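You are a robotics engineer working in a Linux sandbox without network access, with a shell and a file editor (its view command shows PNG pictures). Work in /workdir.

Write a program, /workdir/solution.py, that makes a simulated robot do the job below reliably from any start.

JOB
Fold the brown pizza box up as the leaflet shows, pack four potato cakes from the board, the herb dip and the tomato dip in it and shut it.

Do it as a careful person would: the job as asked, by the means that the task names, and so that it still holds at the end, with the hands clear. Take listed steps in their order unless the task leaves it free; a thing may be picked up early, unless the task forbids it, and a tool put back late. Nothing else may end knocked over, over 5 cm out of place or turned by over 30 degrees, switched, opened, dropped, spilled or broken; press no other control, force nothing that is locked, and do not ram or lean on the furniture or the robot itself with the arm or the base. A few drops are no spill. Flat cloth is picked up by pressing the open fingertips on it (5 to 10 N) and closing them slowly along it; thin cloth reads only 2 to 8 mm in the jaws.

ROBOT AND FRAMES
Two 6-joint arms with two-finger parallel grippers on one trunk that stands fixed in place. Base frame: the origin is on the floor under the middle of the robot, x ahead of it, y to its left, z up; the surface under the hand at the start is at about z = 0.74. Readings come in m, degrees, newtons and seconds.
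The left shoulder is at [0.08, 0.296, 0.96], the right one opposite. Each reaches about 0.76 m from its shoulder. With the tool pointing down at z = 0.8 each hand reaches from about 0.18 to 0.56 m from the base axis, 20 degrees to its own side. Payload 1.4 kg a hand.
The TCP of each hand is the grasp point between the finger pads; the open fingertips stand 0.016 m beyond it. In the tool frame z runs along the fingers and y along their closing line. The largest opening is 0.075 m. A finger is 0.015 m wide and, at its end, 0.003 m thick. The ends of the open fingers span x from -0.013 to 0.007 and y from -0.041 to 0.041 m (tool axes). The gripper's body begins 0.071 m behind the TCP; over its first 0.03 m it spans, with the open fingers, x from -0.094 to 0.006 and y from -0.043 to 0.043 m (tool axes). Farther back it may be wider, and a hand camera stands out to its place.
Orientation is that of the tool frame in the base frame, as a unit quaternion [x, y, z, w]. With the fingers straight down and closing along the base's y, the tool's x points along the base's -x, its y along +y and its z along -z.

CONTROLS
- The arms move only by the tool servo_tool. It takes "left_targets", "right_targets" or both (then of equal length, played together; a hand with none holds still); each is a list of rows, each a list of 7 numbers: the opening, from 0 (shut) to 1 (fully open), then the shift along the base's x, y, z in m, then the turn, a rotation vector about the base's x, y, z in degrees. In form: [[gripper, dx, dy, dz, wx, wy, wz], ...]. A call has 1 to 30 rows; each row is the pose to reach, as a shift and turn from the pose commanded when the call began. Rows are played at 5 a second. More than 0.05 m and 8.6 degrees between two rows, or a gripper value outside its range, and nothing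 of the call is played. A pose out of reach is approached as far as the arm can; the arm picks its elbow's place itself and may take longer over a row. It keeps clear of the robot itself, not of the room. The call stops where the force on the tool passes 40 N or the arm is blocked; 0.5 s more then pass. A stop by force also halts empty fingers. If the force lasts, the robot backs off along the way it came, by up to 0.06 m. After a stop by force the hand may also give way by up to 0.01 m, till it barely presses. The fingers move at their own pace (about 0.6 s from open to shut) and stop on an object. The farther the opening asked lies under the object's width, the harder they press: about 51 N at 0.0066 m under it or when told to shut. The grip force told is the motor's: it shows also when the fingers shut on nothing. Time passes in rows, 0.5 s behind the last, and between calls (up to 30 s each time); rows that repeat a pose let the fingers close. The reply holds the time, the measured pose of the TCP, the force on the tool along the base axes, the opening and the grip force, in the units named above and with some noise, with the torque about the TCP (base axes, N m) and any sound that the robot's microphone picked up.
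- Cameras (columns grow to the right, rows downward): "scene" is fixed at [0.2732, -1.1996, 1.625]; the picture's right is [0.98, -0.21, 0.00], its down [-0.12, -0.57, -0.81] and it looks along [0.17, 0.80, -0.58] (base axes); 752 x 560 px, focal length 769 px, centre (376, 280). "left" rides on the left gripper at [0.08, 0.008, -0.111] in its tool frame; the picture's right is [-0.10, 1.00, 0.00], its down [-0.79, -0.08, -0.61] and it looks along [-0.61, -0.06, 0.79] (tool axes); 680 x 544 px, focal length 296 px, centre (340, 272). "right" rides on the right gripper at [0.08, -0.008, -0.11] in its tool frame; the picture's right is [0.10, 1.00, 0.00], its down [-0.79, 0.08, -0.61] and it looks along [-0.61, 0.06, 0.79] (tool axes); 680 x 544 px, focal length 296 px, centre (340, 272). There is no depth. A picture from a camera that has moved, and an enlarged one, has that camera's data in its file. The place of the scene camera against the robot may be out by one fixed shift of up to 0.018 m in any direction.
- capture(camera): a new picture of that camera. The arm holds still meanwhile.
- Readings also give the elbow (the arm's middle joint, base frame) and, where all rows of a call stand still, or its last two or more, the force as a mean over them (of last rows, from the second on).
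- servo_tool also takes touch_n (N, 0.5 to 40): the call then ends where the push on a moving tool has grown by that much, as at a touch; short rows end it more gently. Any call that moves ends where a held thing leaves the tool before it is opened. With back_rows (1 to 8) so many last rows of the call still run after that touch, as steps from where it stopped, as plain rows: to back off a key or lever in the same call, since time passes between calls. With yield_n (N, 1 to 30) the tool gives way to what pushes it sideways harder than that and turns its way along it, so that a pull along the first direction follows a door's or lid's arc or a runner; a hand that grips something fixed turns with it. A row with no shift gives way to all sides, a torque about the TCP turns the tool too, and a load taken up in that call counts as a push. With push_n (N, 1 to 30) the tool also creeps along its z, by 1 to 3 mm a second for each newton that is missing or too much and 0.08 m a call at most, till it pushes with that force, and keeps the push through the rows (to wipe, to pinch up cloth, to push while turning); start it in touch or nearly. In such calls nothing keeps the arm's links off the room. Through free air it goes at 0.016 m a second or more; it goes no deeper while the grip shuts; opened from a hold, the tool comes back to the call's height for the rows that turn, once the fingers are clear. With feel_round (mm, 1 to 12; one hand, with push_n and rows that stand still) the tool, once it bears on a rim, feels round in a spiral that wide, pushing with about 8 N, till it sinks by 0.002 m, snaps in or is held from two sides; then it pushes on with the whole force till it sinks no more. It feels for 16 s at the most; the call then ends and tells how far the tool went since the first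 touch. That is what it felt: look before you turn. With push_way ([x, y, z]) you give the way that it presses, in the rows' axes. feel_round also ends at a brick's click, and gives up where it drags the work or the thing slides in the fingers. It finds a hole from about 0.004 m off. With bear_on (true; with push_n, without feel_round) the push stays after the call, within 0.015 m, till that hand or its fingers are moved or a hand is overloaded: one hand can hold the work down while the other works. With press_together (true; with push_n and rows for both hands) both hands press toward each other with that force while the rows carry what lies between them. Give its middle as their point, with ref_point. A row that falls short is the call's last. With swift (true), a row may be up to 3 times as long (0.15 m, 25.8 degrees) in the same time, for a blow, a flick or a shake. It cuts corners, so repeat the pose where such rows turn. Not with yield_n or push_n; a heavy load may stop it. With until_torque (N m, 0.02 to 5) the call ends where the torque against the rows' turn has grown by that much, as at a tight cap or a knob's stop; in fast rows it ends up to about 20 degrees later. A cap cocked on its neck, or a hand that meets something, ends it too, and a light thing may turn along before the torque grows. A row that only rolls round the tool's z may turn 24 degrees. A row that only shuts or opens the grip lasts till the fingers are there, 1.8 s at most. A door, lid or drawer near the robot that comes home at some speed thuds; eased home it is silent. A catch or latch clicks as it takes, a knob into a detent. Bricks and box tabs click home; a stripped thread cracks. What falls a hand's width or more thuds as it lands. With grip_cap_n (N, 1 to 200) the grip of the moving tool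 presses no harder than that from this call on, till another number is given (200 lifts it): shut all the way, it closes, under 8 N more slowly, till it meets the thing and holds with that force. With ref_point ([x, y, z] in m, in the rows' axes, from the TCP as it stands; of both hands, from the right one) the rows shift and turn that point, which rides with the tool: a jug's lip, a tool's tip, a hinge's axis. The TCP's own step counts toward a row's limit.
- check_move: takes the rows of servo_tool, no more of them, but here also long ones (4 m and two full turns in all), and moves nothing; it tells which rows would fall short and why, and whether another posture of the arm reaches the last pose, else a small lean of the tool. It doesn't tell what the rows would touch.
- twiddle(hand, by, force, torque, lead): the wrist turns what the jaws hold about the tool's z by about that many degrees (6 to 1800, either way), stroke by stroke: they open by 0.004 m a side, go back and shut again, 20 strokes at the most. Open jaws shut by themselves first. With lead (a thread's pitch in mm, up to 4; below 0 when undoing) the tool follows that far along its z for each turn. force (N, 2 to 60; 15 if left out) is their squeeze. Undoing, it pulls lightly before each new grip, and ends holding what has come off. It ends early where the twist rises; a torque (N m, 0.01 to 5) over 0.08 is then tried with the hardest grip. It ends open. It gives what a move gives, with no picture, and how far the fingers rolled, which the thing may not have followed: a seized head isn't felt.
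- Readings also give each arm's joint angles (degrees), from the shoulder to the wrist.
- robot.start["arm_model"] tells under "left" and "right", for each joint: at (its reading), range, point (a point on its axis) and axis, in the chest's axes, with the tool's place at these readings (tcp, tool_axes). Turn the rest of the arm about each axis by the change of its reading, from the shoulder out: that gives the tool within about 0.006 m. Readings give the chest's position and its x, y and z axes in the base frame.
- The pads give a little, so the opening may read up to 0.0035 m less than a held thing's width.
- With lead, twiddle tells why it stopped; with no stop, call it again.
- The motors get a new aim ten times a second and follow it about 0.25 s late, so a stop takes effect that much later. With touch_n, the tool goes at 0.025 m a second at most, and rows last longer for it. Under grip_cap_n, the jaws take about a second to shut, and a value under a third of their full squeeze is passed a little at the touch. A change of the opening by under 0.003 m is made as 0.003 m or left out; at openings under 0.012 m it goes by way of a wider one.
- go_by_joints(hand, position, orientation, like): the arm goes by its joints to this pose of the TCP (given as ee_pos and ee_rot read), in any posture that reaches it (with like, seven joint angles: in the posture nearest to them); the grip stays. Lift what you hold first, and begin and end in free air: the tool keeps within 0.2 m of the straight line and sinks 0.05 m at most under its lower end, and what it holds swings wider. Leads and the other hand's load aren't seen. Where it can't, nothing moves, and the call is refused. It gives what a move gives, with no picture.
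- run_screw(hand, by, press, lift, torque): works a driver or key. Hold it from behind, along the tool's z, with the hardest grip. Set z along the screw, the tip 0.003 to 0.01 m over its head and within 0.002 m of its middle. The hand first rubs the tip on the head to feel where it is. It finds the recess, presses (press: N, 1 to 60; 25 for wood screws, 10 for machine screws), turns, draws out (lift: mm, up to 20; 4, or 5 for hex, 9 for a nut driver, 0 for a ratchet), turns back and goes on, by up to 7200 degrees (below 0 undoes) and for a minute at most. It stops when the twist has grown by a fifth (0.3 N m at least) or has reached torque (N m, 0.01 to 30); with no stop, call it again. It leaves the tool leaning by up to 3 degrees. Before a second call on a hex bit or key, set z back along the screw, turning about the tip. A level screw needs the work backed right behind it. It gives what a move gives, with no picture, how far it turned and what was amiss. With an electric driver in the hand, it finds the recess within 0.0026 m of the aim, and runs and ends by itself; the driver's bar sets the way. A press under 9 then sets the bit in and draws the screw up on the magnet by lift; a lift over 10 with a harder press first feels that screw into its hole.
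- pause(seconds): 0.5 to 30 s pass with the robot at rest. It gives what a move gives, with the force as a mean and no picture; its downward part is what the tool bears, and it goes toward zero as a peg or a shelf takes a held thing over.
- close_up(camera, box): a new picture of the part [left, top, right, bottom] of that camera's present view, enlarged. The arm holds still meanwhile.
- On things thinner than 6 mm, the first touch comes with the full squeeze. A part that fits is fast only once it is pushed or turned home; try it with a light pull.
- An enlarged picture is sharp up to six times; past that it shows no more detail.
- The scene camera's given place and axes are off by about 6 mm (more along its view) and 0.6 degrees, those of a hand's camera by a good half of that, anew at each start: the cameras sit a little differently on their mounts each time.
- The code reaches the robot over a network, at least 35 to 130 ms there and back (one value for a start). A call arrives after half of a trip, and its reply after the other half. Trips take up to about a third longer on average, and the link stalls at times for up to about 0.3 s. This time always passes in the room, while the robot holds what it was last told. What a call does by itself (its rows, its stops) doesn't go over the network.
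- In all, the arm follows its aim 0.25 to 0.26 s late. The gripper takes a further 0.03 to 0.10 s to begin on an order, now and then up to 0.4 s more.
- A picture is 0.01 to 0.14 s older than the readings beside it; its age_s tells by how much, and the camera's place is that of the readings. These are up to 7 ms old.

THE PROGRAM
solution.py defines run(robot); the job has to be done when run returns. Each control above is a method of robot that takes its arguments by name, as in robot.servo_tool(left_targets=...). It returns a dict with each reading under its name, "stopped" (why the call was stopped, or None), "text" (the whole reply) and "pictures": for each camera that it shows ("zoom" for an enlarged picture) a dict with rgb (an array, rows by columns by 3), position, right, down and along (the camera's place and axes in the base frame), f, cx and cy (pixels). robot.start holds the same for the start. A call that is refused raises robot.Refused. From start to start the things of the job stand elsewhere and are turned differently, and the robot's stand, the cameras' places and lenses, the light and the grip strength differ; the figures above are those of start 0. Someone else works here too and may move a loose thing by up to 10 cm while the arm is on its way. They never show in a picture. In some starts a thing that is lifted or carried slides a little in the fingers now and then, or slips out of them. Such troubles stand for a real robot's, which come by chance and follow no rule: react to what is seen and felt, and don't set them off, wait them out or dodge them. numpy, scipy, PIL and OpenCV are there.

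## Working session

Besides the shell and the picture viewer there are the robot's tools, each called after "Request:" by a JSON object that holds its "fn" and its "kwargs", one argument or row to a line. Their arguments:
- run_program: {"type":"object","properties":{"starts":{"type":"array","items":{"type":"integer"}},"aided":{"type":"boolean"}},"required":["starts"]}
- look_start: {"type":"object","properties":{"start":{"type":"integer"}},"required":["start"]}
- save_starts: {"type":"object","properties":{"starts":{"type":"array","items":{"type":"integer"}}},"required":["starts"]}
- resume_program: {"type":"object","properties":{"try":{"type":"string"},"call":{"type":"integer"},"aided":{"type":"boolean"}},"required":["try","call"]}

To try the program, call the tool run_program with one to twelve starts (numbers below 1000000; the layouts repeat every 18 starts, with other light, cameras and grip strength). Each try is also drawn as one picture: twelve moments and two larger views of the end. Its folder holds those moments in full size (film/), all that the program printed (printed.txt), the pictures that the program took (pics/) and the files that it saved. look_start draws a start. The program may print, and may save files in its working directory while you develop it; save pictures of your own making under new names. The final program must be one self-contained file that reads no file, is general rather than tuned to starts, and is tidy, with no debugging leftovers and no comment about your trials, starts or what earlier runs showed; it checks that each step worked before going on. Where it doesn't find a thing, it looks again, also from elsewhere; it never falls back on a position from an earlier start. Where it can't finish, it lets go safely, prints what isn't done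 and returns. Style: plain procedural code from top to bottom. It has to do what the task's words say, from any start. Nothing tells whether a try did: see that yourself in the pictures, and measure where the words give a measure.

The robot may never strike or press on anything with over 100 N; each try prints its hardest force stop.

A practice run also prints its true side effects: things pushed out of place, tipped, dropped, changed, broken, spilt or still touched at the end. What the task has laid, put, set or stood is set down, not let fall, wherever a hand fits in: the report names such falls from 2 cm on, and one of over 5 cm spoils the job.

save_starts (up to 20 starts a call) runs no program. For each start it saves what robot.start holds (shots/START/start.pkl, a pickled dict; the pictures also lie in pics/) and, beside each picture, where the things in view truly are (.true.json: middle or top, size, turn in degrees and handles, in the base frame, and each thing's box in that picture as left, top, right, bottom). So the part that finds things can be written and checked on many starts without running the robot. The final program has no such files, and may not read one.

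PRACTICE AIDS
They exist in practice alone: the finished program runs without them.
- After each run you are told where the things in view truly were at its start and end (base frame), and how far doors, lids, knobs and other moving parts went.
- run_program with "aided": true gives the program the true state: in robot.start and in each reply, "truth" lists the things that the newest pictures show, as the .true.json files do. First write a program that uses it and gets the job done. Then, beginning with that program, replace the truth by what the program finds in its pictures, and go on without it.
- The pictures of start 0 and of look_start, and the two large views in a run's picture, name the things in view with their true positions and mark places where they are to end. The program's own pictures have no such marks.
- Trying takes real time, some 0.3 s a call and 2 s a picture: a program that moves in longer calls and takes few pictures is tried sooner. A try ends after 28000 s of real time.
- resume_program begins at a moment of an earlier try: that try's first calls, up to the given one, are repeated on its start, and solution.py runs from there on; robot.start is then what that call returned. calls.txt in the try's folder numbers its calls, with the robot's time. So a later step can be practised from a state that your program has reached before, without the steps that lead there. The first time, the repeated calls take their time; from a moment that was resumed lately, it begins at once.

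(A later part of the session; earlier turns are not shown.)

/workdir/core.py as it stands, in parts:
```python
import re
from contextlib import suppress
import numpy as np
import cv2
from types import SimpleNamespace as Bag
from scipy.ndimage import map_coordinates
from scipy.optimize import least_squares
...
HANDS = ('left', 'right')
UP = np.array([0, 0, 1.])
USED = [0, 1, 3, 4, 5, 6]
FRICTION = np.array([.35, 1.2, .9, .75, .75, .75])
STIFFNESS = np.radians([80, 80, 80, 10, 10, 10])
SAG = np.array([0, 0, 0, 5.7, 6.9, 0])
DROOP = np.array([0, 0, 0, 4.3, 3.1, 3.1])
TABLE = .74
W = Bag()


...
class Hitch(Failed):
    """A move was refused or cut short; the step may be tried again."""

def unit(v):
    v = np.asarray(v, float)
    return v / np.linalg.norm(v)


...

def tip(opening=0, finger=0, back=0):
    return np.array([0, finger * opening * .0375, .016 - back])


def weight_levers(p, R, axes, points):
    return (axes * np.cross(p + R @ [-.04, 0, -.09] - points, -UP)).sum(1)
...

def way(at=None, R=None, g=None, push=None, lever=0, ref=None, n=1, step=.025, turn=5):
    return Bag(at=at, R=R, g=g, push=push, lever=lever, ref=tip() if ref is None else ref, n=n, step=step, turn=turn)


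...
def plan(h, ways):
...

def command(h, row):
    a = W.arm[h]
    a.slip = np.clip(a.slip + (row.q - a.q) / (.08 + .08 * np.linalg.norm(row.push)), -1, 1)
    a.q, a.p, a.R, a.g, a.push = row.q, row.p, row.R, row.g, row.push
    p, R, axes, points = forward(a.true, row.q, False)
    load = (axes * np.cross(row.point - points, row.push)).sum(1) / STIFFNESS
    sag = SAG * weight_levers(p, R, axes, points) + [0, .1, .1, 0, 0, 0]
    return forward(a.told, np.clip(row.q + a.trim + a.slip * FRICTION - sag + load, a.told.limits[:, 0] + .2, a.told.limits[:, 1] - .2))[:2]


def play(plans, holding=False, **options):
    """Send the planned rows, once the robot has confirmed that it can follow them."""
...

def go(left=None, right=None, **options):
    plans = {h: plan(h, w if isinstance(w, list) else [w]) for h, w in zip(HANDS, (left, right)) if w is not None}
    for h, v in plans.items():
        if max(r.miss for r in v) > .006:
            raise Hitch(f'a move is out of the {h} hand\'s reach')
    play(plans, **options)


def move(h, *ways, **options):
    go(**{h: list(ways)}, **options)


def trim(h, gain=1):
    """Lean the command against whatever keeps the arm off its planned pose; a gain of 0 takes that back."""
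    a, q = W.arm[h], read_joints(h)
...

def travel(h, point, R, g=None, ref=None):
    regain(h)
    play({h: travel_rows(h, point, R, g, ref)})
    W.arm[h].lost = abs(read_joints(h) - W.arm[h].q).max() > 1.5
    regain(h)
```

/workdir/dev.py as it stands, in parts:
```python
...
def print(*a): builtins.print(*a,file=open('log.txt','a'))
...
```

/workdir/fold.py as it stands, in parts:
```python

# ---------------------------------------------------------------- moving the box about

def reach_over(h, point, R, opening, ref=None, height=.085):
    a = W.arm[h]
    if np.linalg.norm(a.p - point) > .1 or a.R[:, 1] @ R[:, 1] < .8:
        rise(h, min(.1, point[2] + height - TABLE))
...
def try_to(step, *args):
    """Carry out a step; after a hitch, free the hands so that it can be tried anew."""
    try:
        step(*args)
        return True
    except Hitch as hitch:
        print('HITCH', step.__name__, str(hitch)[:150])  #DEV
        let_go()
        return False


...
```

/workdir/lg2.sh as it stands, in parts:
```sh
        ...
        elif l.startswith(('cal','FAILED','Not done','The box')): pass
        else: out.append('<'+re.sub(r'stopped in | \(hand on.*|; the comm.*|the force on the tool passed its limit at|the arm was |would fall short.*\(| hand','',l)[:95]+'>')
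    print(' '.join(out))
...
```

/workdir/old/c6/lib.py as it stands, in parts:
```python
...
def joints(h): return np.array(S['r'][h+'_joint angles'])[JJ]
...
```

Request:
{"fn": "run_program", "kwargs": {
  "starts": [36,37,39,41,42,44,49,51],
  "aided": true
}}

```text
start 36: the program ran to its end; ended at 1695 s after 1154 calls; force stops 0; side effects: herb dip was dropped, not set down; herb dip was let fall 6 cm into its place; picture: runs/141_start36/film.png
truly, at the start (base frame, m): brown pizza box middle [0.413, -0.176, 0.741], turned -142.0 degrees; potato cake middle [0.521, 0.132, 0.758], turned -109.0 degrees; brown pizza box inside top [0.414, -0.177, 0.743], turned -142.0 degrees; potato cake middle [0.547, 0.214, 0.758], turned -39.0 degrees; potato cake middle [0.464, 0.244, 0.758], turned 101.0 degrees; potato cake middle [0.439, 0.162, 0.758], turned 31.0 degrees; herb dip middle [0.353, 0.19, 0.761], turned 71.0 degrees; tomato dip middle [0.381, 0.271, 0.761], turned 71.0 degrees; brown pizza box front wall middle [0.335, -0.076, 0.741], turned to -0.0 degrees (shut 90.0, open 0.0); brown pizza box wall top middle [0.317, -0.053, 0.741], turned to -0.0 degrees (shut 90.0, open 0.0); brown pizza box inner wall middle [0.299, -0.031, 0.741], turned to 0.0 degrees (shut 90.0, open 0.0); brown pizza box right front ear middle [0.239, -0.151, 0.741], turned to -0.0 degrees (shut 90.0, open 0.0); brown pizza box left front ear middle [0.43, 0.0, 0.741], turned to -0.0 degrees (shut 90.0, open 0.0); brown pizza box right side middle [0.317, -0.251, 0.741], turned to 0.0 degrees (shut 90.0, open 0.0); brown pizza box left side middle [0.509, -0.1, 0.741], turned to 0.0 degrees (shut 90.0, open 0.0); brown pizza box back wall middle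 [0.492, -0.276, 0.741], turned to -0.0 degrees (shut 90.0, open 0.0)
truly, at the end (base frame, m): brown pizza box middle [0.392, -0.082, 0.741], turned -180.0 degrees; potato cake middle [0.521, 0.132, 0.758], turned -109.0 degrees; potato cake middle [0.547, 0.214, 0.758], turned -39.0 degrees; potato cake middle [0.464, 0.244, 0.758], turned 101.0 degrees; potato cake middle [0.439, 0.162, 0.758], turned 31.0 degrees; tomato dip middle [0.381, 0.271, 0.761], turned 71.0 degrees; brown pizza box lid flap middle [0.393, -0.397, 0.886], turned to 49.8 degrees (shut 90.0, open 0.0); brown pizza box right lid wing middle [0.301, -0.303, 0.836], turned to 89.9 degrees (shut 90.0, open 0.0); board middle [0.45, 0.202, 0.744], turned 71.0 degrees; brown pizza box lid middle [0.393, -0.31, 0.817], turned to -1.0 degrees (shut 90.0, open 0.0); brown pizza box left lid wing middle [0.484, -0.303, 0.836], turned to 92.3 degrees (shut 90.0, open 0.0); brown pizza box wall top middle [0.392, 0.017, 0.793], turned to 82.3 degrees (shut 90.0, open 0.0); brown pizza box inner wall middle [0.392, 0.013, 0.768], turned to 96.8 degrees (shut 90.0, open 0.0); brown pizza box right back ear middle [0.324, -0.181, 0.767], turned to 88.0 degrees (shut 90.0, open 0.0); brown pizza box back wall middle [0.393, -0.205, 0.755], turned to 31.2 degrees (shut 90.0, open 0.0)
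truly, parts that move: brown pizza box front wall turns from 90 (shut) to 0 (open) degrees: -0 at the start, -1 to 90.6 on the way, 89.5 at the end; brown pizza box wall top turns from 90 (shut) to 0 (open) degrees: -0 at the start, -0 to 82.9 on the way, 82.3 at the end; brown pizza box inner wall turns from 90 (shut) to 0 (open) degrees: 0 at the start, -1.2 to 121.3 on the way, 96.8 at the end; brown pizza box right front ear turns from 90 (shut) to 0 (open) degrees: -0 at the start, -0.7 to 163.2 on the way, 89.6 at the end; brown pizza box left front ear turns from 90 (shut) to 0 (open) degrees: -0 at the start, -31.1 to 161 on the way, 89.6 at the end; brown pizza box right side turns from 90 (shut) to 0 (open) degrees: 0 at the start, 0 to 129.2 on the way, 89.7 at the end; brown pizza box left side turns from 90 (shut) to 0 (open) degrees: 0 at the start, 0 to 148.8 on the way, 88.8 at the end; brown pizza box back wall turns from 90 (shut) to 0 (open) degrees: -0 at the start, -0.7 to 90.5 on the way, 31.2 at the end
food 79; up 452; in 562; wall 708; wings 1030; lid 1082; FAILED some of the food is not found

start 37: the program ran to its end; ended at 2568 s after 1855 calls; force stops 1, the hardest at 40 N; side effects: potato cake was dropped, not set down; picture: runs/141_start37/film.png
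truly, at the start (base frame, m): brown pizza box middle [0.497, -0.201, 0.741], turned -149.0 degrees; potato cake middle [0.464, 0.222, 0.758], turned 80.0 degrees; brown pizza box inside top [0.498, -0.203, 0.743], turned -149.0 degrees; potato cake middle [0.45, 0.137, 0.758], turned 150.0 degrees; potato cake middle [0.537, 0.12, 0.758], turned -70.0 degrees; potato cake middle [0.549, 0.205, 0.758], turned -140.0 degrees; herb dip middle [0.639, 0.19, 0.761], turned -100.0 degrees; tomato dip middle [0.623, 0.105, 0.761], turned -100.0 degrees; brown pizza box right front ear middle [0.327, -0.155, 0.741], turned to -0.0 degrees (shut 90.0, open 0.0); brown pizza box inner wall middle [0.401, -0.043, 0.741], turned to 0.0 degrees (shut 90.0, open 0.0); brown pizza box wall top middle [0.416, -0.068, 0.741], turned to -0.0 degrees (shut 90.0, open 0.0); brown pizza box front wall middle [0.431, -0.092, 0.741], turned to -0.0 degrees (shut 90.0, open 0.0); brown pizza box right side middle [0.393, -0.264, 0.741], turned to 0.0 degrees (shut 90.0, open 0.0); brown pizza box left front ear middle [0.535, -0.029, 0.741], turned to -0.0 degrees (shut 90.0, open 0.0); brown pizza box left side middle [0.601, -0.138, 0.741], turned to 0.0 degrees (shut 90.0, open 0.0); brown pizza box right back ear middle [0.458, -0.373, 0.741], turned to 0.0 degrees (shut 90.0, open 0.0)
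truly, at the end (base frame, m): brown pizza box middle [0.398, -0.091, 0.741], turned 178.0 degrees; potato cake middle [0.351, -0.154, 0.753], turned -79.0 degrees; brown pizza box inside top [0.398, -0.093, 0.743], turned 178.0 degrees; potato cake middle [0.42, -0.151, 0.753], turned 120.0 degrees; potato cake middle [0.468, -0.086, 0.768], turned -180.0 degrees; potato cake middle [0.537, 0.12, 0.758], turned -70.0 degrees; herb dip middle [0.639, 0.19, 0.761], turned -100.0 degrees; tomato dip middle [0.623, 0.105, 0.761], turned -100.0 degrees; brown pizza box lid flap middle [0.389, -0.422, 0.859], turned to 52.7 degrees (shut 90.0, open 0.0); brown pizza box right lid wing middle [0.3, -0.321, 0.821], turned to 89.9 degrees (shut 90.0, open 0.0); brown pizza box lid middle [0.391, -0.328, 0.801], turned to -2.3 degrees (shut 90.0, open 0.0); brown pizza box left lid wing middle [0.483, -0.326, 0.821], turned to 91.7 degrees (shut 90.0, open 0.0); board middle [0.545, 0.163, 0.744], turned -100.0 degrees; brown pizza box wall top middle [0.401, 0.007, 0.793], turned to 85.1 degrees (shut 90.0, open 0.0); brown pizza box front wall middle [0.401, 0.011, 0.767], turned to 89.5 degrees (shut 90.0, open 0.0); brown pizza box inner wall middle [0.4, 0.004, 0.768], turned to 94.0 degrees (shut 90.0, open 0.0)
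truly, parts that move: brown pizza box right front ear turns from 90 (shut) to 0 (open) degrees: -0 at the start, -1 to 164.1 on the way, 89.6 at the end; brown pizza box inner wall turns from 90 (shut) to 0 (open) degrees: 0 at the start, -1.3 to 121.6 on the way, 94 at the end; brown pizza box wall top turns from 90 (shut) to 0 (open) degrees: -0 at the start, -0 to 85.9 on the way, 85.1 at the end; brown pizza box front wall turns from 90 (shut) to 0 (open) degrees: -0 at the start, -1 to 90.6 on the way, 89.5 at the end; brown pizza box right side turns from 90 (shut) to 0 (open) degrees: 0 at the start, 0 to 122.2 on the way, 90.8 at the end; brown pizza box left front ear turns from 90 (shut) to 0 (open) degrees: -0 at the start, -27.8 to 161.1 on the way, 89.6 at the end; brown pizza box left side turns from 90 (shut) to 0 (open) degrees: 0 at the start, 0 to 148 on the way, 88.9 at the end; brown pizza box right back ear turns from 90 (shut) to 0 (open) degrees: 0 at the start, -0.9 to 162.1 on the way, 87.4 at the end
food 82; up 460; in 560; wall 802; wings 1106; lid 1156; FAILED the food cannot be packed

start 39: the program ran to its end; ended at 2044 s after 1461 calls; force stops 1, the hardest at 40 N; side effects: potato cake broken; herb dip was dropped, not set down; herb dip was let fall 7 cm into its place; tomato dip was let fall 4 cm into its place; picture: runs/141_start39/film.png
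truly, at the start (base frame, m): brown pizza box middle [0.457, -0.194, 0.741], turned 170.0 degrees; potato cake middle [0.482, 0.121, 0.758], turned -156.0 degrees; brown pizza box inside top [0.457, -0.195, 0.743], turned 170.0 degrees; potato cake middle [0.421, 0.182, 0.758], turned 134.0 degrees; potato cake middle [0.485, 0.242, 0.758], turned -86.0 degrees; potato cake middle [0.546, 0.181, 0.758], turned -16.0 degrees; herb dip middle [0.55, 0.305, 0.761], turned -46.0 degrees; tomato dip middle [0.609, 0.243, 0.761], turned -46.0 degrees; brown pizza box right front ear middle [0.359, -0.047, 0.741], turned to -0.0 degrees (shut 90.0, open 0.0); brown pizza box right side middle [0.337, -0.173, 0.741], turned to 0.0 degrees (shut 90.0, open 0.0); board middle [0.516, 0.213, 0.744], turned -46.0 degrees; brown pizza box front wall middle [0.479, -0.068, 0.741], turned to -0.0 degrees (shut 90.0, open 0.0); brown pizza box wall top middle [0.484, -0.04, 0.741], turned to -0.0 degrees (shut 90.0, open 0.0); brown pizza box inner wall middle [0.489, -0.012, 0.741], turned to 0.0 degrees (shut 90.0, open 0.0); brown pizza box right back ear middle [0.316, -0.298, 0.741], turned to 0.0 degrees (shut 90.0, open 0.0); brown pizza box back wall middle [0.436, -0.319, 0.741], turned to -0.0 degrees (shut 90.0, open 0.0)
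truly, at the end (base frame, m): brown pizza box middle [0.386, -0.086, 0.741], turned -180.0 degrees; potato cake middle [0.423, -0.149, 0.753], turned -142.0 degrees; potato cake middle [0.425, 0.074, 0.75], turned -115.0 degrees; herb dip middle [0.462, 0.047, 0.753], turned -96.0 degrees; tomato dip middle [0.487, 0.114, 0.761], turned 46.0 degrees; brown pizza box lid flap middle [0.389, -0.401, 0.887], turned to 48.3 degrees (shut 90.0, open 0.0); brown pizza box right lid wing middle [0.296, -0.308, 0.837], turned to 90.4 degrees (shut 90.0, open 0.0); brown pizza box lid middle [0.388, -0.314, 0.818], turned to -0.8 degrees (shut 90.0, open 0.0); board middle [0.518, 0.215, 0.744], turned -46.0 degrees; brown pizza box left lid wing middle [0.479, -0.307, 0.837], turned to 92.8 degrees (shut 90.0, open 0.0); brown pizza box wall top middle [0.386, 0.012, 0.793], turned to 85.1 degrees (shut 90.0, open 0.0); brown pizza box inner wall middle [0.386, 0.008, 0.768], turned to 94.0 degrees (shut 90.0, open 0.0); brown pizza box back wall middle [0.387, -0.21, 0.755], turned to 31.5 degrees (shut 90.0, open 0.0)
truly, parts that move: brown pizza box right front ear turns from 90 (shut) to 0 (open) degrees: -0 at the start, -0.7 to 94 on the way, 89.6 at the end; brown pizza box right side turns from 90 (shut) to 0 (open) degrees: 0 at the start, 0 to 129.4 on the way, 90 at the end; brown pizza box front wall turns from 90 (shut) to 0 (open) degrees: -0 at the start, -1.7 to 90.7 on the way, 89.5 at the end; brown pizza box wall top turns from 90 (shut) to 0 (open) degrees: -0 at the start, -0 to 85.8 on the way, 85.1 at the end; brown pizza box inner wall turns from 90 (shut) to 0 (open) degrees: 0 at the start, -0.8 to 121.2 on the way, 94 at the end; brown pizza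 box right back ear turns from 90 (shut) to 0 (open) degrees: 0 at the start, -0.6 to 90.1 on the way, 88.1 at the end; brown pizza box back wall turns from 90 (shut) to 0 (open) degrees: -0 at the start, -1.1 to 90.5 on the way, 31.5 at the end; brown pizza box right lid wing turns from 90 (shut) to 0 (open) degrees: 0 at the start, 0 to 125.8 on the way, 90.4 at the end
food 80; up 428; in 526; wall 671; wings 962; lid 1015; FAILED some of the food is not found

start 41: the program ran to its end; ended at 1622 s after 1131 calls; force stops 1, the hardest at 40 N; side effects: herb dip was dropped, not set down; herb dip was let fall 7 cm into its place; picture: runs/141_start41/film.png
truly, at the start (base frame, m): brown pizza box middle [0.463, -0.121, 0.741], turned 173.0 degrees; potato cake middle [0.554, 0.169, 0.758], turned -106.0 degrees; brown pizza box inside top [0.463, -0.123, 0.743], turned 173.0 degrees; potato cake middle [0.468, 0.16, 0.758], turned -176.0 degrees; potato cake middle [0.463, 0.247, 0.758], turned -36.0 degrees; potato cake middle [0.548, 0.256, 0.758], turned 34.0 degrees; herb dip middle [0.455, 0.338, 0.761], turned 4.0 degrees; tomato dip middle [0.541, 0.344, 0.761], turned 4.0 degrees; brown pizza box right side middle [0.342, -0.107, 0.741], turned to 0.0 degrees (shut 90.0, open 0.0); brown pizza box right front ear middle [0.357, 0.02, 0.741], turned to -0.0 degrees (shut 90.0, open 0.0); brown pizza box right back ear middle [0.327, -0.233, 0.741], turned to 0.0 degrees (shut 90.0, open 0.0); brown pizza box front wall middle [0.478, 0.005, 0.741], turned to -0.0 degrees (shut 90.0, open 0.0); brown pizza box wall top middle [0.481, 0.034, 0.741], turned to -0.0 degrees (shut 90.0, open 0.0); brown pizza box inner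 wall middle [0.485, 0.062, 0.741], turned to 0.0 degrees (shut 90.0, open 0.0); brown pizza box back wall middle [0.449, -0.248, 0.741], turned to -0.0 degrees (shut 90.0, open 0.0); brown pizza box right lid wing middle [0.323, -0.359, 0.741], turned to 0.0 degrees (shut 90.0, open 0.0)
truly, at the end (base frame, m): brown pizza box middle [0.383, -0.079, 0.741], turned -179.0 degrees; potato cake middle [0.554, 0.169, 0.758], turned -106.0 degrees; brown pizza box inside top [0.383, -0.081, 0.743], turned -179.0 degrees; potato cake middle [0.468, 0.16, 0.758], turned -176.0 degrees; potato cake middle [0.463, 0.247, 0.758], turned -36.0 degrees; potato cake middle [0.548, 0.256, 0.758], turned 34.0 degrees; herb dip middle [0.425, -0.032, 0.756], turned 52.0 degrees; tomato dip middle [0.541, 0.344, 0.761], turned 4.0 degrees; brown pizza box lid flap middle [0.388, -0.392, 0.888], turned to 52.8 degrees (shut 90.0, open 0.0); brown pizza box right lid wing middle [0.295, -0.301, 0.837], turned to 90.9 degrees (shut 90.0, open 0.0); brown pizza box lid middle [0.386, -0.307, 0.818], turned to -0.8 degrees (shut 90.0, open 0.0); board middle [0.505, 0.253, 0.744], turned 4.0 degrees; brown pizza box left lid wing middle [0.478, -0.298, 0.837], turned to 91.7 degrees (shut 90.0, open 0.0); brown pizza box wall top middle [0.381, 0.02, 0.793], turned to 85.0 degrees (shut 90.0, open 0.0); brown pizza box front wall middle [0.381, 0.023, 0.767], turned to 89.5 degrees (shut 90.0, open 0.0); brown pizza box back wall middle [0.385, -0.202, 0.755], turned to 31.5 degrees (shut 90.0, open 0.0)
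truly, parts that move: brown pizza box right side turns from 90 (shut) to 0 (open) degrees: 0 at the start, 0 to 128.6 on the way, 90.1 at the end; brown pizza box right front ear turns from 90 (shut) to 0 (open) degrees: -0 at the start, -0.7 to 162.8 on the way, 89.6 at the end; brown pizza box right back ear turns from 90 (shut) to 0 (open) degrees: 0 at the start, -0.7 to 162 on the way, 87.6 at the end; brown pizza box front wall turns from 90 (shut) to 0 (open) degrees: -0 at the start, -1.2 to 90.6 on the way, 89.5 at the end; brown pizza box wall top turns from 90 (shut) to 0 (open) degrees: -0 at the start, -0 to 85.6 on the way, 85 at the end; brown pizza box inner wall turns from 90 (shut) to 0 (open) degrees: 0 at the start, 0 to 121.6 on the way, 94.1 at the end; brown pizza box back wall turns from 90 (shut) to 0 (open) degrees: -0 at the start, -0.7 to 90.5 on the way, 31.5 at the end; brown pizza box right lid wing turns from 90 (shut) to 0 (open) degrees: 0 at the start, 0 to 127.1 on the way, 90.9 at the end
food 80; up 428; in 540; wall 667; wings 1006; lid 1059; FAILED some of the food is not found

start 42: the program ran to its end; ended at 2299 s after 1520 calls; force stops 0; side effects: potato cake was let fall 3 cm into its place; picture: runs/141_start42/film.png
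truly, at the start (base frame, m): brown pizza box middle [0.481, -0.189, 0.741], turned 165.0 degrees; potato cake middle [0.372, 0.106, 0.758], turned 145.0 degrees; brown pizza box inside top [0.481, -0.19, 0.743], turned 165.0 degrees; potato cake middle [0.457, 0.083, 0.758], turned -75.0 degrees; potato cake middle [0.476, 0.167, 0.758], turned -145.0 degrees; potato cake middle [0.392, 0.19, 0.758], turned 75.0 degrees; herb dip middle [0.564, 0.144, 0.761], turned -105.0 degrees; tomato dip middle [0.542, 0.061, 0.761], turned -105.0 degrees; brown pizza box right side middle [0.363, -0.157, 0.741], turned to 0.0 degrees (shut 90.0, open 0.0); board middle [0.468, 0.125, 0.744], turned -105.0 degrees; brown pizza box right back ear middle [0.331, -0.28, 0.741], turned to 0.0 degrees (shut 90.0, open 0.0); brown pizza box right front ear middle [0.395, -0.034, 0.741], turned to -0.0 degrees (shut 90.0, open 0.0); brown pizza box back wall middle [0.449, -0.312, 0.741], turned to -0.0 degrees (shut 90.0, open 0.0); brown pizza box front wall middle [0.513, -0.065, 0.741], turned to -0.0 degrees (shut 90.0, open 0.0); brown pizza box wall top middle [0.521, -0.038, 0.741], turned to -0.0 degrees (shut 90.0, open 0.0); brown pizza box inner wall middle [0.528, -0.01, 0.741], turned to 0.0 degrees (shut 90.0, open 0.0)
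truly, at the end (base frame, m): brown pizza box middle [0.397, -0.105, 0.741], turned 179.0 degrees; potato cake middle [0.43, -0.053, 0.753], turned 69.0 degrees; brown pizza box inside top [0.397, -0.106, 0.743], turned 179.0 degrees; potato cake middle [0.429, -0.158, 0.753], turned 105.0 degrees; potato cake middle [0.446, 0.022, 0.763], turned -90.0 degrees; potato cake middle [0.429, -0.105, 0.753], turned -95.0 degrees; herb dip middle [0.355, -0.16, 0.756], turned -126.0 degrees; tomato dip middle [0.356, -0.106, 0.756], turned -92.0 degrees; brown pizza box lid flap middle [0.391, -0.427, 0.874], turned to 52.4 degrees (shut 90.0, open 0.0); brown pizza box right lid wing middle [0.301, -0.33, 0.829], turned to 90.7 degrees (shut 90.0, open 0.0); brown pizza box lid middle [0.393, -0.337, 0.809], turned to -1.6 degrees (shut 90.0, open 0.0); brown pizza box left lid wing middle [0.484, -0.333, 0.829], turned to 91.1 degrees (shut 90.0, open 0.0); board middle [0.468, 0.125, 0.744], turned -105.0 degrees; brown pizza box right back ear middle [0.327, -0.202, 0.767], turned to 88.3 degrees (shut 90.0, open 0.0); brown pizza box back wall middle [0.395, -0.229, 0.754], turned to 28.4 degrees (shut 90.0, open 0.0); brown pizza box wall top middle [0.399, -0.006, 0.793], turned to 85.0 degrees (shut 90.0, open 0.0)
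truly, parts that move: brown pizza box right side turns from 90 (shut) to 0 (open) degrees: 0 at the start, 0 to 129.8 on the way, 90 at the end; brown pizza box right back ear turns from 90 (shut) to 0 (open) degrees: 0 at the start, 0 to 162.8 on the way, 88.3 at the end; brown pizza box right front ear turns from 90 (shut) to 0 (open) degrees: -0 at the start, -1 to 163.4 on the way, 89.6 at the end; brown pizza box back wall turns from 90 (shut) to 0 (open) degrees: -0 at the start, -0.4 to 90.5 on the way, 28.4 at the end; brown pizza box front wall turns from 90 (shut) to 0 (open) degrees: -0 at the start, -1.2 to 90.6 on the way, 89.5 at the end; brown pizza box wall top turns from 90 (shut) to 0 (open) degrees: -0 at the start, -0 to 85.5 on the way, 85 at the end; brown pizza box inner wall turns from 90 (shut) to 0 (open) degrees: 0 at the start, 0 to 121.6 on the way, 94.1 at the end; brown pizza box lid flap turns from 90 (shut) to 0 (open) degrees: 0 at the start, 0 to 101.6 on the way, 52.4 at the end
food 79; up 441; in 557; wall 714; wings 1020; lid 1072; FAILED the food cannot be packed

start 44: the program ran to its end; ended at 2126 s after 1529 calls; force stops 0; side effects: none; picture: runs/141_start44/film.png
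truly, at the start (base frame, m): brown pizza box middle [0.493, -0.147, 0.741], turned -161.0 degrees; potato cake middle [0.434, 0.154, 0.758], turned 156.0 degrees; brown pizza box inside top [0.493, -0.149, 0.743], turned -161.0 degrees; potato cake middle [0.524, 0.234, 0.758], turned -134.0 degrees; potato cake middle [0.522, 0.148, 0.758], turned -64.0 degrees; potato cake middle [0.438, 0.24, 0.758], turned 86.0 degrees; herb dip middle [0.615, 0.229, 0.761], turned -94.0 degrees; tomato dip middle [0.61, 0.143, 0.761], turned -94.0 degrees; brown pizza box right front ear middle [0.336, -0.066, 0.741], turned to -0.0 degrees (shut 90.0, open 0.0); brown pizza box right side middle [0.377, -0.187, 0.741], turned to 0.0 degrees (shut 90.0, open 0.0); brown pizza box front wall middle [0.452, -0.027, 0.741], turned to -0.0 degrees (shut 90.0, open 0.0); brown pizza box wall top middle [0.442, 0.001, 0.741], turned to -0.0 degrees (shut 90.0, open 0.0); brown pizza box inner wall middle [0.433, 0.028, 0.741], turned to 0.0 degrees (shut 90.0, open 0.0); brown pizza box right back ear middle [0.418, -0.306, 0.741], turned to 0.0 degrees (shut 90.0, open 0.0); brown pizza box left front ear middle [0.567, 0.013, 0.741], turned to -0.0 degrees (shut 90.0, open 0.0); brown pizza box back wall middle [0.534, -0.268, 0.741], turned to -0.0 degrees (shut 90.0, open 0.0)
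truly, at the end (base frame, m): brown pizza box middle [0.391, -0.085, 0.741], turned -180.0 degrees; potato cake middle [0.425, -0.145, 0.753], turned -134.0 degrees; brown pizza box inside top [0.391, -0.087, 0.743], turned -180.0 degrees; potato cake middle [0.353, -0.145, 0.753], turned -94.0 degrees; potato cake middle [0.426, -0.095, 0.753], turned 68.0 degrees; potato cake middle [0.351, -0.084, 0.767], turned -162.0 degrees; herb dip middle [0.428, -0.036, 0.756], turned 176.0 degrees; tomato dip middle [0.355, -0.048, 0.756], turned -126.0 degrees; brown pizza box lid flap middle [0.394, -0.403, 0.884], turned to 49.4 degrees (shut 90.0, open 0.0); brown pizza box right lid wing middle [0.301, -0.309, 0.835], turned to 90.3 degrees (shut 90.0, open 0.0); brown pizza box lid middle [0.393, -0.315, 0.815], turned to -1.1 degrees (shut 90.0, open 0.0); board middle [0.525, 0.192, 0.744], turned -94.0 degrees; brown pizza box left lid wing middle [0.485, -0.307, 0.835], turned to 90.0 degrees (shut 90.0, open 0.0); brown pizza box wall top middle [0.391, 0.013, 0.793], turned to 86.9 degrees (shut 90.0, open 0.0); brown pizza box right front ear middle [0.323, 0.012, 0.767], turned to 89.6 degrees (shut 90.0, open 0.0); brown pizza box front wall middle [0.391, 0.016, 0.767], turned to 89.4 degrees (shut 90.0, open 0.0)
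truly, parts that move: brown pizza box right front ear turns from 90 (shut) to 0 (open) degrees: -0 at the start, -1 to 164.6 on the way, 89.6 at the end; brown pizza box right side turns from 90 (shut) to 0 (open) degrees: 0 at the start, 0 to 126.9 on the way, 89.9 at the end; brown pizza box front wall turns from 90 (shut) to 0 (open) degrees: -0 at the start, -1 to 90.6 on the way, 89.4 at the end; brown pizza box wall top turns from 90 (shut) to 0 (open) degrees: -0 at the start, -0 to 88 on the way, 86.9 at the end; brown pizza box inner wall turns from 90 (shut) to 0 (open) degrees: 0 at the start, -1.3 to 121.9 on the way, 92.2 at the end; brown pizza box right back ear turns from 90 (shut) to 0 (open) degrees: 0 at the start, -0.7 to 163.8 on the way, 88.8 at the end; brown pizza box left front ear turns from 90 (shut) to 0 (open) degrees: -0 at the start, -25.1 to 158.6 on the way, 89.6 at the end; brown pizza box back wall turns from 90 (shut) to 0 (open) degrees: -0 at the start, -0.4 to 90.5 on the way, 30.8 at the end
food 79; up 454; in 570; wall 813; wings 1085; lid 1135; packing 1527;

start 49: the program ran to its end; ended at 2098 s after 1466 calls; force stops 0; side effects: herb dip was dropped, not set down; herb dip was let fall 7 cm into its place; picture: runs/141_start49/film.png
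truly, at the start (base frame, m): brown pizza box middle [0.512, -0.174, 0.741], turned 177.0 degrees; potato cake middle [0.431, 0.198, 0.758], turned 97.0 degrees; brown pizza box inside top [0.512, -0.176, 0.743], turned 177.0 degrees; potato cake middle [0.517, 0.208, 0.758], turned -123.0 degrees; potato cake middle [0.531, 0.124, 0.758], turned -53.0 degrees; potato cake middle [0.444, 0.113, 0.758], turned 167.0 degrees; herb dip middle [0.607, 0.221, 0.761], turned -83.0 degrees; tomato dip middle [0.618, 0.136, 0.761], turned -83.0 degrees; brown pizza box right side middle [0.39, -0.167, 0.741], turned to 0.0 degrees (shut 90.0, open 0.0); brown pizza box right front ear middle [0.398, -0.04, 0.741], turned to -0.0 degrees (shut 90.0, open 0.0); brown pizza box right back ear middle [0.383, -0.293, 0.741], turned to 0.0 degrees (shut 90.0, open 0.0); brown pizza box front wall middle [0.52, -0.047, 0.741], turned to -0.0 degrees (shut 90.0, open 0.0); brown pizza box wall top middle [0.521, -0.018, 0.741], turned to -0.0 degrees (shut 90.0, open 0.0); board middle [0.525, 0.167, 0.744], turned -83.0 degrees; brown pizza box inner wall middle [0.523, 0.01, 0.741], turned to 0.0 degrees (shut 90.0, open 0.0); brown pizza box back wall middle [0.505, -0.301, 0.741], turned to -0.0 degrees (shut 90.0, open 0.0)
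truly, at the end (base frame, m): brown pizza box middle [0.394, -0.074, 0.741], turned -179.0 degrees; potato cake middle [0.429, -0.131, 0.753], turned 59.0 degrees; brown pizza box inside top [0.394, -0.075, 0.743], turned -179.0 degrees; potato cake middle [0.357, -0.132, 0.753], turned 161.0 degrees; potato cake middle [0.419, -0.074, 0.753], turned -179.0 degrees; potato cake middle [0.354, -0.075, 0.753], turned 22.0 degrees; herb dip middle [0.573, 0.022, 0.753], turned -149.0 degrees; tomato dip middle [0.618, 0.136, 0.761], turned -83.0 degrees; brown pizza box lid flap middle [0.399, -0.396, 0.875], turned to 49.4 degrees (shut 90.0, open 0.0); brown pizza box right lid wing middle [0.306, -0.301, 0.83], turned to 90.1 degrees (shut 90.0, open 0.0); brown pizza box lid middle [0.398, -0.306, 0.81], turned to -1.5 degrees (shut 90.0, open 0.0); brown pizza box left lid wing middle [0.49, -0.298, 0.83], turned to 90.4 degrees (shut 90.0, open 0.0); board middle [0.525, 0.167, 0.744], turned -83.0 degrees; brown pizza box wall top middle [0.393, 0.025, 0.793], turned to 84.5 degrees (shut 90.0, open 0.0); brown pizza box inner wall middle [0.393, 0.021, 0.768], turned to 94.7 degrees (shut 90.0, open 0.0); brown pizza box right back ear middle [0.328, -0.174, 0.767], turned to 88.0 degrees (shut 90.0, open 0.0)
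truly, parts that move: brown pizza box right side turns from 90 (shut) to 0 (open) degrees: 0 at the start, 0 to 127.1 on the way, 90.3 at the end; brown pizza box right front ear turns from 90 (shut) to 0 (open) degrees: -0 at the start, -1.2 to 162.9 on the way, 89.6 at the end; brown pizza box right back ear turns from 90 (shut) to 0 (open) degrees: 0 at the start, -1.2 to 162.8 on the way, 88 at the end; brown pizza box front wall turns from 90 (shut) to 0 (open) degrees: -0 at the start, -0.6 to 91.1 on the way, 89.5 at the end; brown pizza box wall top turns from 90 (shut) to 0 (open) degrees: -0 at the start, -0 to 85 on the way, 84.5 at the end; brown pizza box inner wall turns from 90 (shut) to 0 (open) degrees: 0 at the start, -0.6 to 122.5 on the way, 94.7 at the end; brown pizza box back wall turns from 90 (shut) to 0 (open) degrees: -0 at the start, -0.7 to 90.5 on the way, 28.7 at the end; brown pizza box right lid wing turns from 90 (shut) to 0 (open) degrees: 0 at the start, 0 to 128.2 on the way, 90.1 at the end
food 79; up 549; in 661; wall 814; wings 1132; lid 1182; FAILED some of the food is not found

start 51: the program ran to its end; ended at 1680 s after 1145 calls; force stops 1, the hardest at 40 N; side effects: tomato dip was let fall 5 cm into its place; picture: runs/141_start51/film.png
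truly, at the start (base frame, m): brown pizza box middle [0.441, -0.233, 0.741], turned 154.0 degrees; potato cake middle [0.496, 0.167, 0.758], turned -61.0 degrees; brown pizza box inside top [0.441, -0.234, 0.743], turned 154.0 degrees; potato cake middle [0.453, 0.241, 0.758], turned 9.0 degrees; potato cake middle [0.419, 0.125, 0.758], turned 79.0 degrees; potato cake middle [0.375, 0.199, 0.758], turned 149.0 degrees; herb dip middle [0.34, 0.081, 0.761], turned 119.0 degrees; tomato dip middle [0.298, 0.156, 0.761], turned 119.0 degrees; board middle [0.396, 0.161, 0.744], turned 119.0 degrees; brown pizza box right side middle [0.332, -0.178, 0.741], turned to 0.0 degrees (shut 90.0, open 0.0); brown pizza box right front ear middle [0.389, -0.064, 0.741], turned to -0.0 degrees (shut 90.0, open 0.0); brown pizza box right back ear middle [0.276, -0.292, 0.741], turned to 0.0 degrees (shut 90.0, open 0.0); brown pizza box front wall middle [0.498, -0.119, 0.741], turned to -0.0 degrees (shut 90.0, open 0.0); brown pizza box wall top middle [0.511, -0.093, 0.741], turned to -0.0 degrees (shut 90.0, open 0.0); brown pizza box inner wall middle [0.524, -0.067, 0.741], turned to 0.0 degrees (shut 90.0, open 0.0); brown pizza box back wall middle [0.385, -0.347, 0.741], turned to -0.0 degrees (shut 90.0, open 0.0)
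truly, at the end (base frame, m): brown pizza box middle [0.386, -0.092, 0.741], turned -180.0 degrees; potato cake middle [0.496, 0.167, 0.758], turned -61.0 degrees; potato cake middle [0.453, 0.241, 0.758], turned 9.0 degrees; potato cake middle [0.375, 0.199, 0.758], turned 149.0 degrees; herb dip middle [0.34, 0.081, 0.761], turned 119.0 degrees; tomato dip middle [0.335, 0.026, 0.767], turned -174.0 degrees; brown pizza box lid flap middle [0.387, -0.409, 0.886], turned to 43.7 degrees (shut 90.0, open 0.0); brown pizza box right lid wing middle [0.295, -0.313, 0.836], turned to 90.1 degrees (shut 90.0, open 0.0); board middle [0.396, 0.161, 0.744], turned 119.0 degrees; brown pizza box lid middle [0.387, -0.32, 0.817], turned to -0.9 degrees (shut 90.0, open 0.0); brown pizza box wall top middle [0.385, 0.007, 0.793], turned to 85.0 degrees (shut 90.0, open 0.0); brown pizza box inner wall middle [0.385, 0.003, 0.768], turned to 94.2 degrees (shut 90.0, open 0.0); brown pizza box right back ear middle [0.318, -0.191, 0.767], turned to 87.6 degrees (shut 90.0, open 0.0); brown pizza box back wall middle [0.386, -0.215, 0.755], turned to 31.3 degrees (shut 90.0, open 0.0)
truly, parts that move: brown pizza box right side turns from 90 (shut) to 0 (open) degrees: 0 at the start, 0 to 97.9 on the way, 90.1 at the end; brown pizza box right front ear turns from 90 (shut) to 0 (open) degrees: -0 at the start, -1.3 to 163.7 on the way, 89.6 at the end; brown pizza box right back ear turns from 90 (shut) to 0 (open) degrees: 0 at the start, -1 to 161.7 on the way, 87.6 at the end; brown pizza box front wall turns from 90 (shut) to 0 (open) degrees: -0 at the start, -1 to 90.6 on the way, 89.5 at the end; brown pizza box wall top turns from 90 (shut) to 0 (open) degrees: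 -0 at the start, -0 to 85.5 on the way, 85 at the end; brown pizza box inner wall turns from 90 (shut) to 0 (open) degrees: 0 at the start, -0.5 to 122.2 on the way, 94.2 at the end; brown pizza box back wall turns from 90 (shut) to 0 (open) degrees: -0 at the start, -1.1 to 90.5 on the way, 31.3 at the end; brown pizza box lid flap turns from 90 (shut) to 0 (open) degrees: 0 at the start, -0.1 to 88.9 on the way, 43.7 at the end
food 81; up 480; in 580; wall 720; wings 1008; lid 1058; FAILED some of the food is not found
```

```bash
cd /workdir; for d in runs/141_*; do echo "== $d"; sed -n '/MARK folding the lid/,$p' $d/log.txt | grep -E "^(DROP|HITCH|g[cht]|held|FAILED)" | grep -v "transfer drop" | sed -E 's/HITCH transfer /!/; s/held . s[0-9]+ f(\S+) z\S+ h(\S+) t(\S+) w\S+ (.*)/(f\1 h\2 t\3 @\4)/; s/; the comm.*//' | cut -c1-60 | uniq -c | awk '{c=$1; $1=""; printf "%s%s;", $0, (c>1? " x" c:"")}' | cut -c1-900; echo; done
```

```text
== runs/141_start36
 gh45.1/5.5; DROP h -72 -> -3,-54,23 t77; FAILED some of the food is not found;

== runs/141_start37
 gc43.6/2.9; DROP c -154 -> -57,-152,10 t0; gc43.6/2.7; (f-1 h2 t0 @-34,55); gc42.5/3.6; DROP c -112 -> -39,-157,10 t180; gc43.6/3.7; (f8 h1 t180 @36,65); gc43.6/3.0; DROP c -83 -> -71,-66,27 t90; gc40.7/0.3; !the cake is not in the fingers; gc38.2/0.0; !the cake is not in the fingers; !stopped in row 4 (left hand): the force on the tool passed; gc38.5/0.2; !the cake is not in the fingers; gc38.5/0.0; !the cake is not in the fingers; gc37.8/0.1; !the cake is not in the fingers; gc38.2/0.3; !the cake is not in the fingers; gc38.5/0.1; !the cake is not in the fingers; gc38.2/0.0; !the cake is not in the fingers; gc38.5/0.0; !the cake is not in the fingers; gc38.5/0.1; !the cake is not in the fingers; gc38.2/0.0; !the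 cake is not in the fingers; gc40.3/0.0; !the cake is not in the fingers; gc40.3/0.2; !the cake is not in the fingers; gc40.3/0.0; !the cake is not in the fingers; FAILED the f

== runs/141_start39
 !the cake is not where it was; gc39.9/3.6; DROP c -107 -> -36,-135,10 t180; gc41.6/2.2; (f7 h1 t180 @-38,63); gc40.3/4.8; DROP c -158 -> -37,-158,10 t0; gc39.5/0.7; !the cake is not in the fingers; gc40.9/3.8; (f-1 h3 t0 @40,54); gc39.5/1.5; !the cake is not in the fingers; gc39.5/0.2; !the cake is not in the fingers; gh44.4/11.6; DROP h -131 -> -76,-133,13 t0; gc40.3/5.3; (f1 h6 t1 @-33,2); gc39.2/1.4; !the cake is not in the fingers; gc39.2/1.2; !the cake is not in the fingers; gt44.8/6.7; DROP t -160 -> -76,-133,13 t0; FAILED some of the food is not found;

== runs/141_start41
 gh45.0/6.8; DROP h -94 -> -44,-48,16 t180; FAILED some of the food is not found;

== runs/141_start42
 gc42.4/3.4; DROP c -123 -> -10,-124,26 t55; gc44.6/2.8; (f-1 h4 t1 @-34,54); gc43.3/3.3; DROP c -134 -> -45,-127,33 t64; gc38.4/3.3; (f33 h-0 t0 @-35,68); !the cake is not in its place; gh44.6/6.7; DROP h -50 -> -30,-50,16 t0; gh43.9/5.4; (f0 h6 t9 @41,57); gc43.5/3.3; (f-1 h3 t0 @-32,1); gt44.8/6.2; DROP t -157 -> -123,-161,21 t0; gt44.8/5.8; (f1 h1 t3 @40,3); gc42.2/3.8; DROP c -68 -> -26,-65,13 t0; gc42.9/3.8; (f0 h5 t1 @-32,-52); !the cake is not where it was x9; FAILED the food cannot be packed;

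== runs/141_start44
 !the cake is not where it was; gc43.2/2.8; DROP c -77 -> -39,-26,13 t180; gc43.2/3.0; (f2 h4 t171 @-34,59); gc42.4/2.4; DROP c -108 -> -9,-176,14 t170; gc42.4/6.7; (f5 h4 t171 @39,61); gc42.4/3.1; DROP c -95 -> -57,-42,13 t180; gc44.0/2.1; (f6 h2 t177 @-36,9); gc41.2/3.0; DROP c -84 -> -23,-68,27 t90; gc42.4/2.3; (f-4 h18 t89 @41,-2); gh44.8/6.6; DROP h -153 -> -95,-173,17 t13; gh44.4/5.9; (f4 h4 t13 @-36,-48); gt44.4/5.3; DROP t -122 -> -66,-142,13 t0; gt44.4/10.7; (f13 h5 t18 @36,-37);

== runs/141_start49
 gc42.2/4.2; DROP c -56 -> -42,-57,13 t0; gc42.2/4.2; (f-1 h6 t13 @-36,55); gc41.8/3.6; DROP c -59 -> -8,-58,13 t0; gc43.1/3.1; (f0 h3 t4 @38,55); gc42.2/3.8; DROP c -67 -> -59,-64,13 t0; gc43.1/3.5; (f-4 h2 t3 @-31,-1); gc41.5/4.5; DROP c -105 -> -88,-149,18 t180; gc44.0/3.4; (f-2 h6 t180 @39,-1); gh44.3/7.2; DROP h -130 -> -183,-92,13 t180; FAILED some of the food is not found;

== runs/141_start51
 gt44.8/6.0; DROP t -150 -> 47,-117,27 t92; FAILED some of the food is not found;
```

```bash
cd /workdir && python - <<'E'
def edit(f,*pairs):
    s=open(f).read()
    for a,b in pairs:
        assert s.count(a)==1,(f,a)
        s=s.replace(a,b)
    open(f,'w').write(s)
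edit('core.py',
("import re\nfrom contextlib import suppress\nimport numpy as np\nimport cv2\nfrom types import SimpleNamespace as Bag\n",
'''"""Fold the pizza box, pack four potato cakes and the two dips in it, and shut it.

The box is modelled as hinged panels, and that model is fitted to the hand cameras' pictures after every fold.
The arms are soft, so each planned row is commanded with allowances for friction, sag and the push that is wanted.
"""
import re
from contextlib import suppress
from types import SimpleNamespace as Bag

import cv2
import numpy as np
'''),
("""USED = [0, 1, 3, 4, 5, 6]
FRICTION = np.array([.35, 1.2, .9, .75, .75, .75])
STIFFNESS = np.radians([80, 80, 80, 10, 10, 10])
SAG = np.array([0, 0, 0, 5.7, 6.9, 0])
DROOP = np.array([0, 0, 0, 4.3, 3.1, 3.1])
TABLE = .74
W = Bag()
""","""USED = [0, 1, 3, 4, 5, 6]  # of the seven joint readings, the third never changes
FRICTION = np.array([.35, 1.2, .9, .75, .75, .75])  # degrees by which a joint trails its command
STIFFNESS = np.radians([80, 80, 80, 10, 10, 10])  # N m a degree
SAG = np.array([0, 0, 0, 5.7, 6.9, 0])  # degrees a metre of the hand's lever, between command and reading
DROOP = np.array([0, 0, 0, 4.3, 3.1, 3.1])  # the same, between reading and link
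TABLE = .74
W = Bag()  # what is known of the robot and the things
"""),
("""def unit(v):""","""# ---------------------------------------------------------------- geometry

def unit(v):"""),
("""def tip(opening=0, finger=0, back=0):
    return np.array([0, finger * opening * .0375, .016 - back])


def weight_levers""","""def tip(opening=0, finger=0):
    \"\"\"In the tool's axes, the end of one finger (-1 or 1) or the point between both.\"\"\"
    return np.array([0, finger * opening * .0375, .016])


# ---------------------------------------------------------------- the arms

def weight_levers"""),
("""def way(at=None, R=None, g=None, push=None, lever=0, ref=None, n=1, step=.025, turn=5):
""","""# ---------------------------------------------------------------- moving

def way(at=None, R=None, g=None, push=None, lever=0, ref=None, n=1, step=.025, turn=5):
    \"\"\"A waypoint: the tool's point ref goes to at, with axes R and opening g, in n rows or more, and pushes with this force at that lever.\"\"\"
"""),
("""def command(h, row):
""","""def command(h, row):
    \"\"\"The pose to ask for so that the arm truly comes to the planned row.\"\"\"
"""),
("""def go(left=None, right=None, **options):
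    plans = {h: plan(h, w if isinstance(w, list) else [w]) for h, w in zip(HANDS, (left, right)) if w is not None}
    for h, v in plans.items():
        if max(r.miss for r in v) > .006:
            raise Hitch(f'a move is out of the {h} hand\\'s reach')
    play(plans, **options)


def move(h, *ways, **options):
    go(**{h: list(ways)}, **options)
""","""def move(h, *ways, **options):
    rows = plan(h, ways)
    if max(r.miss for r in rows) > .006:
        raise Hitch(f'a move is too far for the {h} hand')
    play({h: rows}, **options)
"""),
("""def travel(h, point, R, g=None, ref=None):
""","""def travel(h, point, R, g=None, ref=None):
    \"\"\"Go through free air, evenly in all joints.\"\"\"
"""))
edit('look.py',("        print('HITCH', step.__name__, str(hitch)[:150])  #DEV\n","        print(f'Hitch in {step.__name__}: {hitch}')\n"))
E
grep -n "\bgo(\|tip([^)]*back\|\.edges\|play(" core.py see.py look.py fold.py front.py lid.py pack.py main.py; grep -n "tip([^()]*,[^()]*,[^()]*)" core.py see.py look.py fold.py front.py lid.py pack.py main.py; python -m pyflakes --version; python -m vulture --version
```

```text
core.py:215:def play(plans, holding=False, **options):
core.py:250:                return play({h: v[min(k, len(v) - 1):] for h, v in plans.items()}, holding, **options)
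core.py:268:    play({h: rows}, **options)
core.py:318:    play({h: travel_rows(h, point, R, g, ref)})Traceback (most recent call last):
  File "<stdin>", line 81, in <module>
  File "<stdin>", line 4, in edit
AssertionError: ('look.py', "        print('HITCH', step.__name__, str(hitch)[:150])  #DEV\n")
python3.13: No module named pyflakes
python3.13: No module named vulture
```

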